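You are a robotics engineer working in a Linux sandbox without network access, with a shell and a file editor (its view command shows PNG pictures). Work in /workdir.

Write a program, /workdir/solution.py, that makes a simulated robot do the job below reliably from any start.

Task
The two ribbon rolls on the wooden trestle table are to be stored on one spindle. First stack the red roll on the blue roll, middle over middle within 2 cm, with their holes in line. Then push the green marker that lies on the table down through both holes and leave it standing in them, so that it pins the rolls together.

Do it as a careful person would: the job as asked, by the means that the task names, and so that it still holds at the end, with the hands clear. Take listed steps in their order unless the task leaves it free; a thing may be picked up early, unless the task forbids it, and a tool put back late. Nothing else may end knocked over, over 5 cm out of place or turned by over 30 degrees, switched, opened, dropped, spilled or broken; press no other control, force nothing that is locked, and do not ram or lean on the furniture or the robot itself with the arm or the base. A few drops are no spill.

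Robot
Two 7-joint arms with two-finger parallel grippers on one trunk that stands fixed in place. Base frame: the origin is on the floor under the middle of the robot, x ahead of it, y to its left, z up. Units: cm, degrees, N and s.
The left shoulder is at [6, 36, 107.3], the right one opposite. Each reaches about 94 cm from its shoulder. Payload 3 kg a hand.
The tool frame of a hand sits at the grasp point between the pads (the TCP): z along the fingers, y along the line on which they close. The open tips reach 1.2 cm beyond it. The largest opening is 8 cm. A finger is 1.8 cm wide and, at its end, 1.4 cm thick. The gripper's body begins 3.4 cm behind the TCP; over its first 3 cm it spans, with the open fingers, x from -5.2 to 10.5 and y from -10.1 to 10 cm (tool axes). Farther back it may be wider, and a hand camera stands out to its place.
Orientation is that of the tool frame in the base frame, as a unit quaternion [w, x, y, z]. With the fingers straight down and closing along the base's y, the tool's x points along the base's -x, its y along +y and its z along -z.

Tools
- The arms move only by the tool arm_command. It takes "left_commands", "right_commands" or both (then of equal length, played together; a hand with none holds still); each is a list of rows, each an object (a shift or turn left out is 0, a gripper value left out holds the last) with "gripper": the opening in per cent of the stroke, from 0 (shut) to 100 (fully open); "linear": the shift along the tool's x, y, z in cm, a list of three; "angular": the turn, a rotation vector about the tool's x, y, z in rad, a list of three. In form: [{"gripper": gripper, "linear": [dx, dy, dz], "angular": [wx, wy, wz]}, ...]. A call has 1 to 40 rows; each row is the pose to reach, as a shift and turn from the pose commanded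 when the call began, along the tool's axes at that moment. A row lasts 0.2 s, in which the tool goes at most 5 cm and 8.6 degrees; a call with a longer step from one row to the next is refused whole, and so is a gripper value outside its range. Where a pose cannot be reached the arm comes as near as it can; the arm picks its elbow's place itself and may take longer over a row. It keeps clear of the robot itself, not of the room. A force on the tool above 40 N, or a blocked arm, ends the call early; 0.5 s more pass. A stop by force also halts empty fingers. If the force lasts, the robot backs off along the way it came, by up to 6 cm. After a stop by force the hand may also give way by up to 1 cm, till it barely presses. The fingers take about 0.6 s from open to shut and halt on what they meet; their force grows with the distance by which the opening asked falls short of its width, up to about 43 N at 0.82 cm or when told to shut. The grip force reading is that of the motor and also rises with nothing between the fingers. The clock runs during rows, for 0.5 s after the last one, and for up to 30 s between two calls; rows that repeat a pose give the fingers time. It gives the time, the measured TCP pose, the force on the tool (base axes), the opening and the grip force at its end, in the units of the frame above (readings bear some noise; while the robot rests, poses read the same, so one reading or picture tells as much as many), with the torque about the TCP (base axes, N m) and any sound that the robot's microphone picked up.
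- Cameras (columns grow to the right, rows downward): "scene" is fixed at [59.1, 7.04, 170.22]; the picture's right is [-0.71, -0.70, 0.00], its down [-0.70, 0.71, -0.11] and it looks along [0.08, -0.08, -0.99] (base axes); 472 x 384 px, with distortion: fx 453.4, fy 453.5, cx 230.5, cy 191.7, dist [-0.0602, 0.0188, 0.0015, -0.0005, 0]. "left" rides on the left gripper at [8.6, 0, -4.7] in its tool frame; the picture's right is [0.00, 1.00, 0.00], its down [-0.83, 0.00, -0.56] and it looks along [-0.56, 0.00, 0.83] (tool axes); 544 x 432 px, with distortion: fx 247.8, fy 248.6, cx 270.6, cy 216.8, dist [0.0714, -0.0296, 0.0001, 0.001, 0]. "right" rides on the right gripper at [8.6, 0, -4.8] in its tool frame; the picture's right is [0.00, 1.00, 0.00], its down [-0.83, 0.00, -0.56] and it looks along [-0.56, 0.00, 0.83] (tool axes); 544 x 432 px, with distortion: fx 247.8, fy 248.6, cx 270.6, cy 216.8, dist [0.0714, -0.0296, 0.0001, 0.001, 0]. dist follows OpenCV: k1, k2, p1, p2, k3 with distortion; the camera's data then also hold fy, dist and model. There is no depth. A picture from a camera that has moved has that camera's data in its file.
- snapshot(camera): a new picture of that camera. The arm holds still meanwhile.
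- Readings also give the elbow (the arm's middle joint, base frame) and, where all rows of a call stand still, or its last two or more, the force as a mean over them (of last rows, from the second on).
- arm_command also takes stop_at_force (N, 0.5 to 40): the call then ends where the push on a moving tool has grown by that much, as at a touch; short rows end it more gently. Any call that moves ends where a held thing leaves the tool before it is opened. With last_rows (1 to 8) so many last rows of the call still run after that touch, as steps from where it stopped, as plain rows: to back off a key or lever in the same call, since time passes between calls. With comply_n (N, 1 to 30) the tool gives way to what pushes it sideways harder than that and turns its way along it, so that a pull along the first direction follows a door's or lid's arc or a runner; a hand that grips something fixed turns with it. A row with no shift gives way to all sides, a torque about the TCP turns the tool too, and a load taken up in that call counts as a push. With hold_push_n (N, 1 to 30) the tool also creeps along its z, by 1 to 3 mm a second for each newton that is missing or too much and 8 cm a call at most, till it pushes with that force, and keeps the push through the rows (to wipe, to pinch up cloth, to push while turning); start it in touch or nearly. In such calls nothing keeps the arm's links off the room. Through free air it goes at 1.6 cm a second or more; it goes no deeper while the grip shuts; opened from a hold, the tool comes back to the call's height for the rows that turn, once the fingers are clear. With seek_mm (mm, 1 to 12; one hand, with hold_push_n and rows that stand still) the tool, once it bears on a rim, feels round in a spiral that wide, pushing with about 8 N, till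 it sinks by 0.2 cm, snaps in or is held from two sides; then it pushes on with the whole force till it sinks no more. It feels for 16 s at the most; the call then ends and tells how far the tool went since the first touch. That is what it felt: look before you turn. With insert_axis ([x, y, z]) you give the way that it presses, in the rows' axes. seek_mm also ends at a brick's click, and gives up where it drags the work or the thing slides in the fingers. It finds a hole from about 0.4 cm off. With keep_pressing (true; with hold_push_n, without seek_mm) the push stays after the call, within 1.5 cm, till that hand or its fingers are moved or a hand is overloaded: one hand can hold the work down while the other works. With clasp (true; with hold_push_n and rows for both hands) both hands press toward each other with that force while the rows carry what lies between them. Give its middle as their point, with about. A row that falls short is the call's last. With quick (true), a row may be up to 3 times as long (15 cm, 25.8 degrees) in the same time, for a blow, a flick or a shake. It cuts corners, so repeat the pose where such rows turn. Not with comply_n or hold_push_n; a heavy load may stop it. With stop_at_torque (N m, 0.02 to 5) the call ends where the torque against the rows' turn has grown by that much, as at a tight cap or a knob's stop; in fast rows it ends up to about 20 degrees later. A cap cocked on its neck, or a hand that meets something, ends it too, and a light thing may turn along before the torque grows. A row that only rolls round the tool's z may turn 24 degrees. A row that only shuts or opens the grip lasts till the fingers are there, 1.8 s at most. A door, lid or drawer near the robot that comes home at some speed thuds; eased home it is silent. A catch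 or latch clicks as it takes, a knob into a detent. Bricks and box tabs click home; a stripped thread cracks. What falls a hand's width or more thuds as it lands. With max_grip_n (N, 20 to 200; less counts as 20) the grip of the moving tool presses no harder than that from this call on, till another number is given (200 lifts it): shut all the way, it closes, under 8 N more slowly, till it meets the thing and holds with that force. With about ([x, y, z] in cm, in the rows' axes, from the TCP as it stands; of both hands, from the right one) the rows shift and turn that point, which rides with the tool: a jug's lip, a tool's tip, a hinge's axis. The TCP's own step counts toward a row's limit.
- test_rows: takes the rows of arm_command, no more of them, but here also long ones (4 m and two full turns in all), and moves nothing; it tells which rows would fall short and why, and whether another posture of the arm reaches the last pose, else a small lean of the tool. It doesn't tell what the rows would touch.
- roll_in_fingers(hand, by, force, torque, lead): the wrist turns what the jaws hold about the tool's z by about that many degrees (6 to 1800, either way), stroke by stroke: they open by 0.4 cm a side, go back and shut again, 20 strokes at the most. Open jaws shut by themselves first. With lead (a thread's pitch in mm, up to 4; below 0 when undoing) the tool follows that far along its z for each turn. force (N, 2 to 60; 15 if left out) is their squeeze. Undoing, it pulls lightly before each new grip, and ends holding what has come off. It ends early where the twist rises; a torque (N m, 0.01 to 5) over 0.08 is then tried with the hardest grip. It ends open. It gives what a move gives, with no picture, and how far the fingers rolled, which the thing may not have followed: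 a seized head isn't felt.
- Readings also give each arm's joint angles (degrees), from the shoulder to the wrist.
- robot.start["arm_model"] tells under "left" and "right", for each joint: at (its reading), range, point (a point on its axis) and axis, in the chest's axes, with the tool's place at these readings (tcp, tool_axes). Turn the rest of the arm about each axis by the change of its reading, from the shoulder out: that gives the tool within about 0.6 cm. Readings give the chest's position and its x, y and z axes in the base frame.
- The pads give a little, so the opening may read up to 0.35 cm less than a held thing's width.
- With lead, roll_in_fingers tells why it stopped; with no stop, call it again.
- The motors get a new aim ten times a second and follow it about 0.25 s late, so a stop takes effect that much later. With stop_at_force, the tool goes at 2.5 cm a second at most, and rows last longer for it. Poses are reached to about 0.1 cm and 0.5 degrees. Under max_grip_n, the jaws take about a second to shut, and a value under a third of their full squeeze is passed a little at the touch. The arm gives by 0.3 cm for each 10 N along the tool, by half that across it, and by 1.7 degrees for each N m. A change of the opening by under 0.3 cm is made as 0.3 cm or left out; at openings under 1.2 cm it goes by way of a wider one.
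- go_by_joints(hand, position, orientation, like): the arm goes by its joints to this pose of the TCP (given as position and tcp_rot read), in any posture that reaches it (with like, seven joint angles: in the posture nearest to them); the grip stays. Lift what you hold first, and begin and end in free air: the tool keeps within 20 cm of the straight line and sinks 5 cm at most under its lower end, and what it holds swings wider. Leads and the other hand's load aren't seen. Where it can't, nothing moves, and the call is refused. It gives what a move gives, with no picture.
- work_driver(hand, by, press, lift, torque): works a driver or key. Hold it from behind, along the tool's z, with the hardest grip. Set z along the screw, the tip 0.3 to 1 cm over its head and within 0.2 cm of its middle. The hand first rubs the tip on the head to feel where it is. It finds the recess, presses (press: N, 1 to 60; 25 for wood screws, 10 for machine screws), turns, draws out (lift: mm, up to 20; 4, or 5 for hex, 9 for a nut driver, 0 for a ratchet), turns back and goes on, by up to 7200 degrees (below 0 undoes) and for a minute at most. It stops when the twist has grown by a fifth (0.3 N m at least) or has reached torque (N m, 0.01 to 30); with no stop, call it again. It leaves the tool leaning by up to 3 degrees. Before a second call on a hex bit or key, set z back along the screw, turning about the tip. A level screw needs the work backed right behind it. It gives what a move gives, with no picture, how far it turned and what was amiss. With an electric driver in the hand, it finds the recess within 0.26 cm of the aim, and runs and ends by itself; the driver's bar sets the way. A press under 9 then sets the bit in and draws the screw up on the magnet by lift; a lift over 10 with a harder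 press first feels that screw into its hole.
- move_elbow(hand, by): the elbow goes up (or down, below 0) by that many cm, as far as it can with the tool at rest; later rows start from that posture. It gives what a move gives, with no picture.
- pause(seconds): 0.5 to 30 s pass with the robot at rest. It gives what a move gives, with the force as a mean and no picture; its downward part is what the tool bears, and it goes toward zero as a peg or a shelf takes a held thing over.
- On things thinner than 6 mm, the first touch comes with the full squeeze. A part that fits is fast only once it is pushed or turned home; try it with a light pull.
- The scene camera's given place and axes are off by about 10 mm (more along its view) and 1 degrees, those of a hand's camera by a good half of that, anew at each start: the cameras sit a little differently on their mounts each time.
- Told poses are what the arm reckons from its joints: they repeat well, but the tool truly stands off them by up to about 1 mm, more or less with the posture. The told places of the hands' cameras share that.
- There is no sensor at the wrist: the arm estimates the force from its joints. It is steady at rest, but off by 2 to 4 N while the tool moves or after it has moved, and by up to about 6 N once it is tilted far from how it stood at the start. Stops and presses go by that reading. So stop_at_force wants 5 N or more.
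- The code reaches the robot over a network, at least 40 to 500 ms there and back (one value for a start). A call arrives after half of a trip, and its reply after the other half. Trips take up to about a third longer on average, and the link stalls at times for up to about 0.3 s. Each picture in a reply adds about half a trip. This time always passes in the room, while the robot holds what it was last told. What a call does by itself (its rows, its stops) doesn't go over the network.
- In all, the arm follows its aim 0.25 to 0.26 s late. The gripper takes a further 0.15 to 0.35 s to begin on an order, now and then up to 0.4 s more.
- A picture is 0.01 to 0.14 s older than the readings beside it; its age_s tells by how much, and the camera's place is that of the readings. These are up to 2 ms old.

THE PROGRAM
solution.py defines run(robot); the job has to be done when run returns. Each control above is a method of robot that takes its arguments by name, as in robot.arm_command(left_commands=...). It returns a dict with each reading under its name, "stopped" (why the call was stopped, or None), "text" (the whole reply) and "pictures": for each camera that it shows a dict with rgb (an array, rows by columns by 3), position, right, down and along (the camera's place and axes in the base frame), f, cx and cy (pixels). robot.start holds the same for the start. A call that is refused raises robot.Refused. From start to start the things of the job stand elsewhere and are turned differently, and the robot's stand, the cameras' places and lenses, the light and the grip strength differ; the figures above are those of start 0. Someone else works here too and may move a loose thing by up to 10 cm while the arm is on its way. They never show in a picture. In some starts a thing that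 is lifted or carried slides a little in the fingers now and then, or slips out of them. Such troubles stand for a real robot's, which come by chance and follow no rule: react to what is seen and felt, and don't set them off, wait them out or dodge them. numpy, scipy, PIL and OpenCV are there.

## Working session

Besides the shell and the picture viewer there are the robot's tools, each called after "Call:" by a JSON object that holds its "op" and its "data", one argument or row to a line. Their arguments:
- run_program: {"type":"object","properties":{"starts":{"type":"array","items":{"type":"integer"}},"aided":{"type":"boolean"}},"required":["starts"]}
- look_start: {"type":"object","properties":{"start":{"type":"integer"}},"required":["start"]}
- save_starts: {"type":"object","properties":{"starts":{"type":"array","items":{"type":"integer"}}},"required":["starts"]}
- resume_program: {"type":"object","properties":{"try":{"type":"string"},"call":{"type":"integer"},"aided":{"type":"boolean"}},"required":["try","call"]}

Start 0 reads:
clock: 0.0
left_position: [61.1, 25.77, 109.34]
left_tcp_rot: [0.0, 0.0, 1.0, 0.0]
left_ft_force: [0.0, 0.0, 0.0]
left_torque: [0.0, 0.0, 0.0]
left_grip_width: 7.99
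left_finger_force: 0.0
left_joint angles: [8.2, 1.3, 2.4, 113.6, -0.1, 65.1, 10.6]
left_elbow: [14.8, 34.38, 138.7]
right_position: [50.79, -20.59, 101.8]
right_tcp_rot: [0.0, 0.0, 1.0, 0.0]
right_ft_force: [0.0, 0.0, 0.0]
right_torque: [0.0, 0.0, 0.0]
right_grip_width: 7.99
right_finger_force: 0.0
right_joint angles: [13.8, -8.9, 5.1, 137.1, 1.0, 51.8, 18.3]
right_elbow: [9.0, -34.5, 139.79]
chest position: [0.01, -0.01, 107.29]
chest axes: [[1.0, -0.0001, 0.0], [0.0001, 1.0, 0.0], [0.0, 0.0, 1.0]]
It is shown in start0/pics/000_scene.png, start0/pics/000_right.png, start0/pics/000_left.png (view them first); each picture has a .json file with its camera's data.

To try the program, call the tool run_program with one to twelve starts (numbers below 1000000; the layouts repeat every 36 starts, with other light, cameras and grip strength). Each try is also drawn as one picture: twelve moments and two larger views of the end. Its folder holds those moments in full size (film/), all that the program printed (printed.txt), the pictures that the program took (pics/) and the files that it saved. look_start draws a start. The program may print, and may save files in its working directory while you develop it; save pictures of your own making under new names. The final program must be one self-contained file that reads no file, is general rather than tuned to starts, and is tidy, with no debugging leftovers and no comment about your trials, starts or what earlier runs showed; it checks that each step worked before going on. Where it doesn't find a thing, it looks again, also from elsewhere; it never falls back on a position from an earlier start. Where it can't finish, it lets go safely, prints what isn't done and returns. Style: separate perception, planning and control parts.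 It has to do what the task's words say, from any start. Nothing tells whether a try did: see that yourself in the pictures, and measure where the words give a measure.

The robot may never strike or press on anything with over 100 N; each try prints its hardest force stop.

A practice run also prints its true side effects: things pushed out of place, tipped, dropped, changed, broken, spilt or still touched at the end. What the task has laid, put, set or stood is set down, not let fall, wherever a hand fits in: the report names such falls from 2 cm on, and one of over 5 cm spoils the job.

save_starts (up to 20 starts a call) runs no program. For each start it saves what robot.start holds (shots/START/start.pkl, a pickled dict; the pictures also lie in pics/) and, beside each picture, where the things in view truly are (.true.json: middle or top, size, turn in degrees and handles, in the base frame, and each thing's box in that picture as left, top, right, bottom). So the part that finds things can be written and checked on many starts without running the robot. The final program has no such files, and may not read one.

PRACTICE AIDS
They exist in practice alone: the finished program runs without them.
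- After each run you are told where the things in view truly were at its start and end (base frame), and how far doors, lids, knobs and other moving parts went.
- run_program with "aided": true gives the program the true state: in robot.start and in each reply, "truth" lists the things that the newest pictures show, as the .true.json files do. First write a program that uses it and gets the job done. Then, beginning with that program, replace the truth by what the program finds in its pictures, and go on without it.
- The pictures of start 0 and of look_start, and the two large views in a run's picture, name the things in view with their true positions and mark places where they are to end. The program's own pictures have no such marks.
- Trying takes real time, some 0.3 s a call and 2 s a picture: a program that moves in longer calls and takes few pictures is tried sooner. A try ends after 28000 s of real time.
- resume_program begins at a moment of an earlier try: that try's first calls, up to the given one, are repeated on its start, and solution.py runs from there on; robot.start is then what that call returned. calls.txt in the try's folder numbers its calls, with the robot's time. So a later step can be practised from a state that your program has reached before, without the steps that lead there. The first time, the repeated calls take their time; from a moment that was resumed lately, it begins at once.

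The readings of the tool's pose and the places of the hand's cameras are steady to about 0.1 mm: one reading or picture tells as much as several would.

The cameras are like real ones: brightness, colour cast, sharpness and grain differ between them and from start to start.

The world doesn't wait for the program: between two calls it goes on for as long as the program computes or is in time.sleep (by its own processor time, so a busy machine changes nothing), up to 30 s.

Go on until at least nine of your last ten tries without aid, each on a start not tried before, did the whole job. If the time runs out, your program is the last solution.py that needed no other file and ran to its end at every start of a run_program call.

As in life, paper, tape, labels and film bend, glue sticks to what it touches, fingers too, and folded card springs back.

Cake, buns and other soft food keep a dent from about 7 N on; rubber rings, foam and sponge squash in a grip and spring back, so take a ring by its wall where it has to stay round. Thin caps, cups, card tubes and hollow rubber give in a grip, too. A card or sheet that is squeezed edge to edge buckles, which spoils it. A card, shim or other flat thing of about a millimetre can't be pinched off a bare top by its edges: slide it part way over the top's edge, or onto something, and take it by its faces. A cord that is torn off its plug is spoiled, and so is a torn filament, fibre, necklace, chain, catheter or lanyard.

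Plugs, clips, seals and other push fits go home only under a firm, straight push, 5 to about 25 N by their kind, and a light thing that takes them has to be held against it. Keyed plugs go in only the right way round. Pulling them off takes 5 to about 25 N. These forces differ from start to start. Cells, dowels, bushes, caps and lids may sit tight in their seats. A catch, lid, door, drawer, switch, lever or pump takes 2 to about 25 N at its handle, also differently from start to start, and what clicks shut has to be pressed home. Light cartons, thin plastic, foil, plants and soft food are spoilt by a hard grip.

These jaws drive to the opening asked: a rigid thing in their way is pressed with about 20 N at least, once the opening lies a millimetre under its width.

```bash
cd /workdir; ls -laR . | head -50; cat start0/pics/*.json; nproc; python3 -c "import cv2, scipy, numpy; print(cv2.__version__, scipy.__version__, numpy.__version__)"
```

```text
.:
total 16
drwxr-xr-x  4 agent agent 4096 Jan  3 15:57 .
drwxr-xr-x 22 root  root  4096 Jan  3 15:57 ..
drwxr-xr-x  2 agent agent 4096 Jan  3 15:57 pics
drwxr-xr-x  3 agent agent 4096 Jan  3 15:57 start0

./pics:
total 8
drwxr-xr-x 2 agent agent 4096 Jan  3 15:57 .
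drwxr-xr-x 4 agent agent 4096 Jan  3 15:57 ..

./start0:
total 12
drwxr-xr-x 3 agent agent 4096 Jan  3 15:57 .
drwxr-xr-x 4 agent agent 4096 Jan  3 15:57 ..
drwxr-xr-x 2 agent agent 4096 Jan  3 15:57 pics

./start0/pics:
total 972
drwxr-xr-x 2 agent agent   4096 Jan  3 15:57 .
drwxr-xr-x 3 agent agent   4096 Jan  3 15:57 ..
-rw-r--r-- 1 agent agent    266 Jan  1  1970 000_left.json
-rw-r--r-- 1 agent agent 386012 Jan  1  1970 000_left.png
-rw-r--r-- 1 agent agent    269 Jan  1  1970 000_right.json
-rw-r--r-- 1 agent agent 312995 Jan  1  1970 000_right.png
-rw-r--r-- 1 agent agent    274 Jan  1  1970 000_scene.json
-rw-r--r-- 1 agent agent 269286 Jan  1  1970 000_scene.png
{"position": [52.6, 25.68, 114.11], "right": [0.0, 1.0, 0.0011], "down": [0.8264, -0.0007, 0.5631], "along": [0.5631, 0.0009, -0.8264], "f": 247.8, "cx": 270.6, "cy": 216.8, "fy": 248.6, "dist": [0.0714, -0.0296, 0.0001, 0.001, 0], "model": "radial", "age_s": 0.039}{"position": [42.25, -20.58, 106.44], "right": [0.0002, 1.0, 0.0007], "down": [0.8265, -0.0005, 0.563], "along": [0.563, 0.0005, -0.8265], "f": 247.8, "cx": 270.6, "cy": 216.8, "fy": 248.6, "dist": [0.0714, -0.0296, 0.0001, 0.001, 0], "model": "radial", "age_s": 0.033}{"position": [59.1, 7.04, 170.22], "right": [-0.7138, -0.7004, 0.0], "down": [-0.6961, 0.7094, -0.1101], "along": [0.0771, -0.0786, -0.9939], "f": 453.4, "cx": 230.5, "cy": 191.7, "fy": 453.5, "dist": [-0.0602, 0.0188, 0.0015, -0.0005, 0], "model": "radial", "age_s": 0.085}2
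4.12.0 1.16.1 2.3.5
```

View /workdir/start0/pics/000_scene.png

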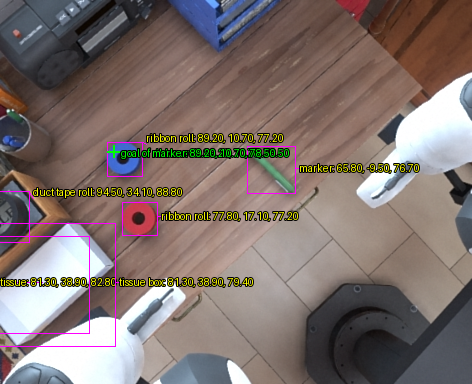

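View /workdir/start0/pics/000_right.png

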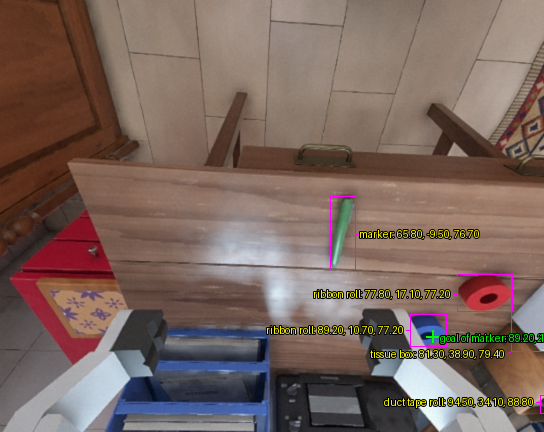

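View /workdir/start0/pics/000_left.png

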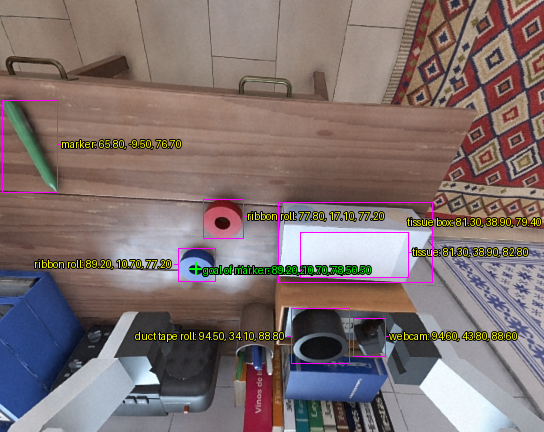

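Call:
{"op": "save_starts", "data": {
  "starts": [0,1,2,3,4,5,6,7,8,9,10,11,12,13,14,15,16,17,18,19]
}}

```text
shots/0: start.pkl, pics/000_scene.true.json, pics/000_right.true.json, pics/000_left.true.json
shots/1: start.pkl, pics/000_scene.true.json, pics/000_right.true.json, pics/000_left.true.json
shots/2: start.pkl, pics/000_scene.true.json, pics/000_right.true.json, pics/000_left.true.json
shots/3: start.pkl, pics/000_scene.true.json, pics/000_right.true.json, pics/000_left.true.json
shots/4: start.pkl, pics/000_scene.true.json, pics/000_right.true.json, pics/000_left.true.json
shots/5: start.pkl, pics/000_scene.true.json, pics/000_right.true.json, pics/000_left.true.json
shots/6: start.pkl, pics/000_scene.true.json, pics/000_right.true.json, pics/000_left.true.json
shots/7: start.pkl, pics/000_scene.true.json, pics/000_right.true.json, pics/000_left.true.json
shots/8: start.pkl, pics/000_scene.true.json, pics/000_right.true.json, pics/000_left.true.json
shots/9: start.pkl, pics/000_scene.true.json, pics/000_right.true.json, pics/000_left.true.json
shots/10: start.pkl, pics/000_scene.true.json, pics/000_right.true.json, pics/000_left.true.json
shots/11: start.pkl, pics/000_scene.true.json, pics/000_right.true.json, pics/000_left.true.json
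shots/12: start.pkl, pics/000_scene.true.json, pics/000_right.true.json, pics/000_left.true.json
shots/13: start.pkl, pics/000_scene.true.json, pics/000_right.true.json, pics/000_left.true.json
shots/14: start.pkl, pics/000_scene.true.json, pics/000_right.true.json, pics/000_left.true.json
shots/15: start.pkl, pics/000_scene.true.json, pics/000_right.true.json, pics/000_left.true.json
shots/16: start.pkl, pics/000_scene.true.json, pics/000_right.true.json, pics/000_left.true.json
shots/17: start.pkl, pics/000_scene.true.json, pics/000_right.true.json, pics/000_left.true.json
shots/18: start.pkl, pics/000_scene.true.json, pics/000_right.true.json, pics/000_left.true.json
shots/19: start.pkl, pics/000_scene.true.json, pics/000_right.true.json, pics/000_left.true.json
```

```bash
cd /workdir; ls shots/0 shots/0/pics; cat shots/0/pics/*.true.json; python3 -c "
import pickle
s=pickle.load(open('shots/0/start.pkl','rb'))
for k,v in s.items():
    if k=='pictures':
        for c,p in v.items(): print(c,{a:(b if a!='rgb' else b.shape) for a,b in p.items()})
    else: print(k,v)
"
```

```text
shots/0:
pics
start.pkl

shots/0/pics:
000_left.json
000_left.png
000_left.true.json
000_right.json
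000_right.png
000_right.true.json
000_scene.json
000_scene.png
000_scene.true.json
{"time_s": 0.0, "things": [{"name": "ribbon roll", "centre": [77.8, 17.1, 77.2], "size": [6.8, 6.8, 2.4], "yaw": 100.0, "tilt": 0, "foot_top_z": [76.0, 78.4], "box": [203, 199, 243, 238]}, {"name": "ribbon roll", "centre": [89.2, 10.7, 77.2], "size": [6.8, 6.8, 2.4], "yaw": -166.0, "tilt": 0, "foot_top_z": [76.0, 78.4], "box": [178, 248, 215, 281]}, {"name": "marker", "centre": [65.8, -9.5, 76.7], "size": [1.7, 13.8, 1.4], "yaw": 90.0, "tilt": 0, "foot_top_z": [76.0, 77.4], "box": [2, 100, 57, 192]}, {"name": "tissue", "centre": [81.3, 38.9, 82.8], "corners": [[86.2, 46.9, 82.8], [76.2, 46.8, 82.8], [76.4, 30.8, 82.8], [86.4, 30.9, 82.8]], "top_z": 82.8, "own_corners": [[76.2, 46.8, 82.8], [76.4, 30.8, 82.8], [86.4, 30.9, 82.8], [86.2, 46.9, 82.8]], "lies_open": 1.0, "box": [300, 232, 408, 277]}, {"name": "tissue box", "centre": [81.3, 38.9, 79.4], "size": [23.0, 11.5, 6.8], "yaw": -93.0, "tilt": 0, "foot_top_z": [76.0, 82.8], "box": [278, 202, 432, 282]}, {"name": "duct tape roll", "centre": [94.5, 34.1, 88.8], "size": [9.2, 9.2, 4.5], "yaw": -3.0, "tilt": 0, "foot_top_z": [86.6, 91.1], "box": [291, 308, 349, 363]}, {"name": "webcam", "centre": [94.6, 43.8, 88.6], "size": [6.0, 5.6, 4.0], "yaw": -63.0, "tilt": 0, "foot_top_z": [86.6, 90.6], "box": [353, 318, 385, 356]}]}{"time_s": 0.0, "things": [{"name": "ribbon roll", "centre": [77.8, 17.1, 77.2], "size": [6.8, 6.8, 2.4], "yaw": 100.0, "tilt": 0, "foot_top_z": [76.0, 78.4], "box": [457, 274, 512, 311]}, {"name": "ribbon roll", "centre": [89.2, 10.7, 77.2], "size": [6.8, 6.8, 2.4], "yaw": -166.0, "tilt": 0, "foot_top_z": [76.0, 78.4], "box": [410, 314, 446, 346]}, {"name": "marker", "centre": [65.8, -9.5, 76.7], "size": [1.7, 13.8, 1.4],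 "yaw": 90.0, "tilt": 0, "foot_top_z": [76.0, 77.4], "box": [330, 196, 355, 269]}, {"name": "tissue", "centre": [81.3, 38.9, 82.8], "corners": [[86.2, 46.9, 82.8], [76.2, 46.8, 82.8], [76.4, 30.8, 82.8], [86.4, 30.9, 82.8]], "top_z": 82.8, "own_corners": [[76.2, 46.8, 82.8], [76.4, 30.8, 82.8], [86.4, 30.9, 82.8], [86.2, 46.9, 82.8]], "lies_open": 1.0}, {"name": "tissue box", "centre": [81.3, 38.9, 79.4], "size": [23.0, 11.5, 6.8], "yaw": -93.0, "tilt": 0, "foot_top_z": [76.0, 82.8], "box": [511, 277, 550, 351]}, {"name": "duct tape roll", "centre": [94.5, 34.1, 88.8], "size": [9.2, 9.2, 4.5], "yaw": -3.0, "tilt": 0, "foot_top_z": [86.6, 91.1], "box": [540, 395, 549, 413]}, {"name": "webcam", "centre": [94.6, 43.8, 88.6], "size": [6.0, 5.6, 4.0], "yaw": -63.0, "tilt": 0, "foot_top_z": [86.6, 90.6]}]}{"time_s": 0.0, "things": [{"name": "ribbon roll", "centre": [77.8, 17.1, 77.2], "size": [6.8, 6.8, 2.4], "yaw": 100.0, "tilt": 0, "foot_top_z": [76.0, 78.4], "box": [122, 202, 157, 235]}, {"name": "ribbon roll", "centre": [89.2, 10.7, 77.2], "size": [6.8, 6.8, 2.4], "yaw": -166.0, "tilt": 0, "foot_top_z": [76.0, 78.4], "box": [107, 142, 142, 176]}, {"name": "marker", "centre": [65.8, -9.5, 76.7], "size": [1.7, 13.8, 1.4], "yaw": 90.0, "tilt": 0, "foot_top_z": [76.0, 77.4], "box": [247, 146, 295, 193]}, {"name": "tissue", "centre": [81.3, 38.9, 82.8], "corners": [[86.2, 46.9, 82.8], [76.2, 46.8, 82.8], [76.4, 30.8, 82.8], [86.4, 30.9, 82.8]], "top_z": 82.8, "own_corners": [[76.2, 46.8, 82.8], [76.4, 30.8, 82.8], [86.4, 30.9, 82.8], [86.2, 46.9, 82.8]], "lies_open": 1.0, "box": [-4, 236, 89, 333]}, {"name": "tissue box", "centre": [81.3, 38.9, 79.4], "size": [23.0, 11.5, 6.8], "yaw": -93.0, "tilt": 0, "foot_top_z": [76.0, 82.8], "box": [-16, 223, 115, 346]}, {"name": "duct tape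 roll", "centre": [94.5, 34.1, 88.8], "size": [9.2, 9.2, 4.5], "yaw": -3.0, "tilt": 0, "foot_top_z": [86.6, 91.1], "box": [-16, 191, 29, 242]}, {"name": "webcam", "centre": [94.6, 43.8, 88.6], "size": [6.0, 5.6, 4.0], "yaw": -63.0, "tilt": 0, "foot_top_z": [86.6, 90.6]}]}stopped None
text clock: 0.0
left_position: [61.1, 25.77, 109.34]
left_tcp_rot: [0.0, 0.0, 1.0, 0.0]
left_ft_force: [0.0, 0.0, 0.0]
left_torque: [0.0, 0.0, 0.0]
left_grip_width: 7.99
left_finger_force: 0.0
left_joint angles: [8.2, 1.3, 2.4, 113.6, -0.1, 65.1, 10.6]
left_elbow: [14.8, 34.38, 138.7]
right_position: [50.79, -20.59, 101.8]
right_tcp_rot: [0.0, 0.0, 1.0, 0.0]
right_ft_force: [0.0, 0.0, 0.0]
right_torque: [0.0, 0.0, 0.0]
right_grip_width: 7.99
right_finger_force: 0.0
right_joint angles: [13.8, -8.9, 5.1, 137.1, 1.0, 51.8, 18.3]
right_elbow: [9.0, -34.5, 139.79]
chest position: [0.01, -0.01, 107.29]
chest axes: [[1.0, -0.0001, 0.0], [0.0001, 1.0, 0.0], [0.0, 0.0, 1.0]]
clock 0.0
left_position [61.1, 25.77, 109.34]
left_tcp_rot [0.0, 0.0, 1.0, 0.0]
left_ft_force [0.0, 0.0, 0.0]
left_torque [0.0, 0.0, 0.0]
left_grip_width 7.99
left_finger_force 0.0
left_joint angles [8.2, 1.3, 2.4, 113.6, -0.1, 65.1, 10.6]
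left_elbow [14.8, 34.38, 138.7]
right_position [50.79, -20.59, 101.8]
right_tcp_rot [0.0, 0.0, 1.0, 0.0]
right_ft_force [0.0, 0.0, 0.0]
right_torque [0.0, 0.0, 0.0]
right_grip_width 7.99
right_finger_force 0.0
right_joint angles [13.8, -8.9, 5.1, 137.1, 1.0, 51.8, 18.3]
right_elbow [9.0, -34.5, 139.79]
chest position [0.01, -0.01, 107.29]
chest axes [[1.0, -0.0001, 0.0], [0.0001, 1.0, 0.0], [0.0, 0.0, 1.0]]
scene {'position': array([ 59.1 ,   7.04, 170.22]), 'right': array([-0.7138, -0.7004,  0.    ]), 'down': array([-0.6961,  0.7094, -0.1101]), 'along': array([ 0.0771, -0.0786, -0.9939]), 'f': 453.4, 'cx': 230.5, 'cy': 191.7, 'fy': 453.5, 'dist': array([-0.0602,  0.0188,  0.0015, -0.0005,  0.    ]), 'model': 'radial', 'age_s': 0.085, 'rgb': (384, 472, 3)}
right {'position': array([ 42.25, -20.58, 106.44]), 'right': array([2.e-04, 1.e+00, 7.e-04]), 'down': array([ 8.265e-01, -5.000e-04,  5.630e-01]), 'along': array([ 5.630e-01,  5.000e-04, -8.265e-01]), 'f': 247.8, 'cx': 270.6, 'cy': 216.8, 'fy': 248.6, 'dist': array([ 0.0714, -0.0296,  0.0001,  0.001 ,  0.    ]), 'model': 'radial', 'age_s': 0.033, 'rgb': (432, 544, 3)}
left {'position': array([ 52.6 ,  25.68, 114.11]), 'right': array([0.    , 1.    , 0.0011]), 'down': array([ 8.264e-01, -7.000e-04,  5.631e-01]), 'along': array([ 0.5631,  0.0009, -0.8264]), 'f': 247.8, 'cx': 270.6, 'cy': 216.8, 'fy': 248.6, 'dist': array([ 0.0714, -0.0296,  0.0001,  0.001 ,  0.    ]), 'model': 'radial', 'age_s': 0.039, 'rgb': (432, 544, 3)}
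arm_model {'left': {'at': [8.17, 1.26, 2.38, 113.64, -0.06, 65.12, 10.58], 'range': [[-164.0, 164.0], [-99.0, 99.0], [-164.0, 164.0], [6.0, 174.0], [-164.0, 164.0], [-33.0, 179.0], [-209.0, 119.0]], 'point': [[6.0, 36.0, 0.0], [6.0, 36.0, 0.0], [6.69, 35.9, 31.59], [14.79, 34.39, 31.41], [52.45, 27.37, 22.73], [52.45, 27.37, 22.73], [61.1, 25.76, 12.03]], 'axis': [[0.0, 0.0, -1.0], [0.1421, 0.9898, 0.0], [-0.0217, 0.0031, -0.9998], [0.183, 0.9831, -0.0009], [-0.8917, 0.1664, 0.4209], [0.1834, 0.983, 0.0], [0.0002, 0.0, 1.0]], 'slides': [False, False, False, False, False, False, False], 'tcp': [61.1, 25.76, 2.03], 'tool_axes': [[-1.0, -0.0001, 0.0002], [-0.0001, 1.0, 0.0], [-0.0002, 0.0, -1.0]]}, 'right': {'at': [13.78, -8.85, 5.15, 137.06, 1.0, 51.77, 18.25], 'range': [[-164.0, 164.0], [-99.0, 99.0], [-164.0, 164.0], [6.0, 174.0], [-164.0, 164.0], [-33.0, 179.0], [-209.0, 119.0]], 'point': [[6.0, -36.0, 0.0], [6.0, -36.0, 0.0], [1.28, -37.16, 31.22], [8.99, -34.51, 32.49], [42.43, -23.33, 15.2], [42.43, -23.33, 15.2], [50.79, -20.58, 4.49]], 'axis': [[0.0, 0.0, 1.0], [-0.2382, 0.9712, 0.0], [-0.1494, -0.0366, 0.9881], [-0.3233, 0.9462, -0.0138], [0.7459, 0.2458, -0.619], [-0.3131, 0.9497, -0.0001], [-0.0002, -0.0001, -1.0]], 'slides': [False, False, False, False, False, False, False], 'tcp': [50.79, -20.58, -5.51], 'tool_axes': [[-1.0, 0.0001, 0.0002], [0.0001, 1.0, -0.0001], [-0.0002, -0.0001, -1.0]]}}
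```

Call:
{"op": "save_starts", "data": {
  "starts": [20,21,22,23,24,25,26,27,28,29,30,31,32,33,34,35,36,37,38,39]
}}

```text
shots/20: start.pkl, pics/000_scene.true.json, pics/000_right.true.json, pics/000_left.true.json
shots/21: start.pkl, pics/000_scene.true.json, pics/000_right.true.json, pics/000_left.true.json
shots/22: start.pkl, pics/000_scene.true.json, pics/000_right.true.json, pics/000_left.true.json
shots/23: start.pkl, pics/000_scene.true.json, pics/000_right.true.json, pics/000_left.true.json
shots/24: start.pkl, pics/000_scene.true.json, pics/000_right.true.json, pics/000_left.true.json
shots/25: start.pkl, pics/000_scene.true.json, pics/000_right.true.json, pics/000_left.true.json
shots/26: start.pkl, pics/000_scene.true.json, pics/000_right.true.json, pics/000_left.true.json
shots/27: start.pkl, pics/000_scene.true.json, pics/000_right.true.json, pics/000_left.true.json
shots/28: start.pkl, pics/000_scene.true.json, pics/000_right.true.json, pics/000_left.true.json
shots/29: start.pkl, pics/000_scene.true.json, pics/000_right.true.json, pics/000_left.true.json
shots/30: start.pkl, pics/000_scene.true.json, pics/000_right.true.json, pics/000_left.true.json
shots/31: start.pkl, pics/000_scene.true.json, pics/000_right.true.json, pics/000_left.true.json
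shots/32: start.pkl, pics/000_scene.true.json, pics/000_right.true.json, pics/000_left.true.json
shots/33: start.pkl, pics/000_scene.true.json, pics/000_right.true.json, pics/000_left.true.json
shots/34: start.pkl, pics/000_scene.true.json, pics/000_right.true.json, pics/000_left.true.json
shots/35: start.pkl, pics/000_scene.true.json, pics/000_right.true.json, pics/000_left.true.json
shots/36: start.pkl, pics/000_scene.true.json, pics/000_right.true.json, pics/000_left.true.json
shots/37: start.pkl, pics/000_scene.true.json, pics/000_right.true.json, pics/000_left.true.json
shots/38: start.pkl, pics/000_scene.true.json, pics/000_right.true.json, pics/000_left.true.json
shots/39: start.pkl, pics/000_scene.true.json, pics/000_right.true.json, pics/000_left.true.json
```

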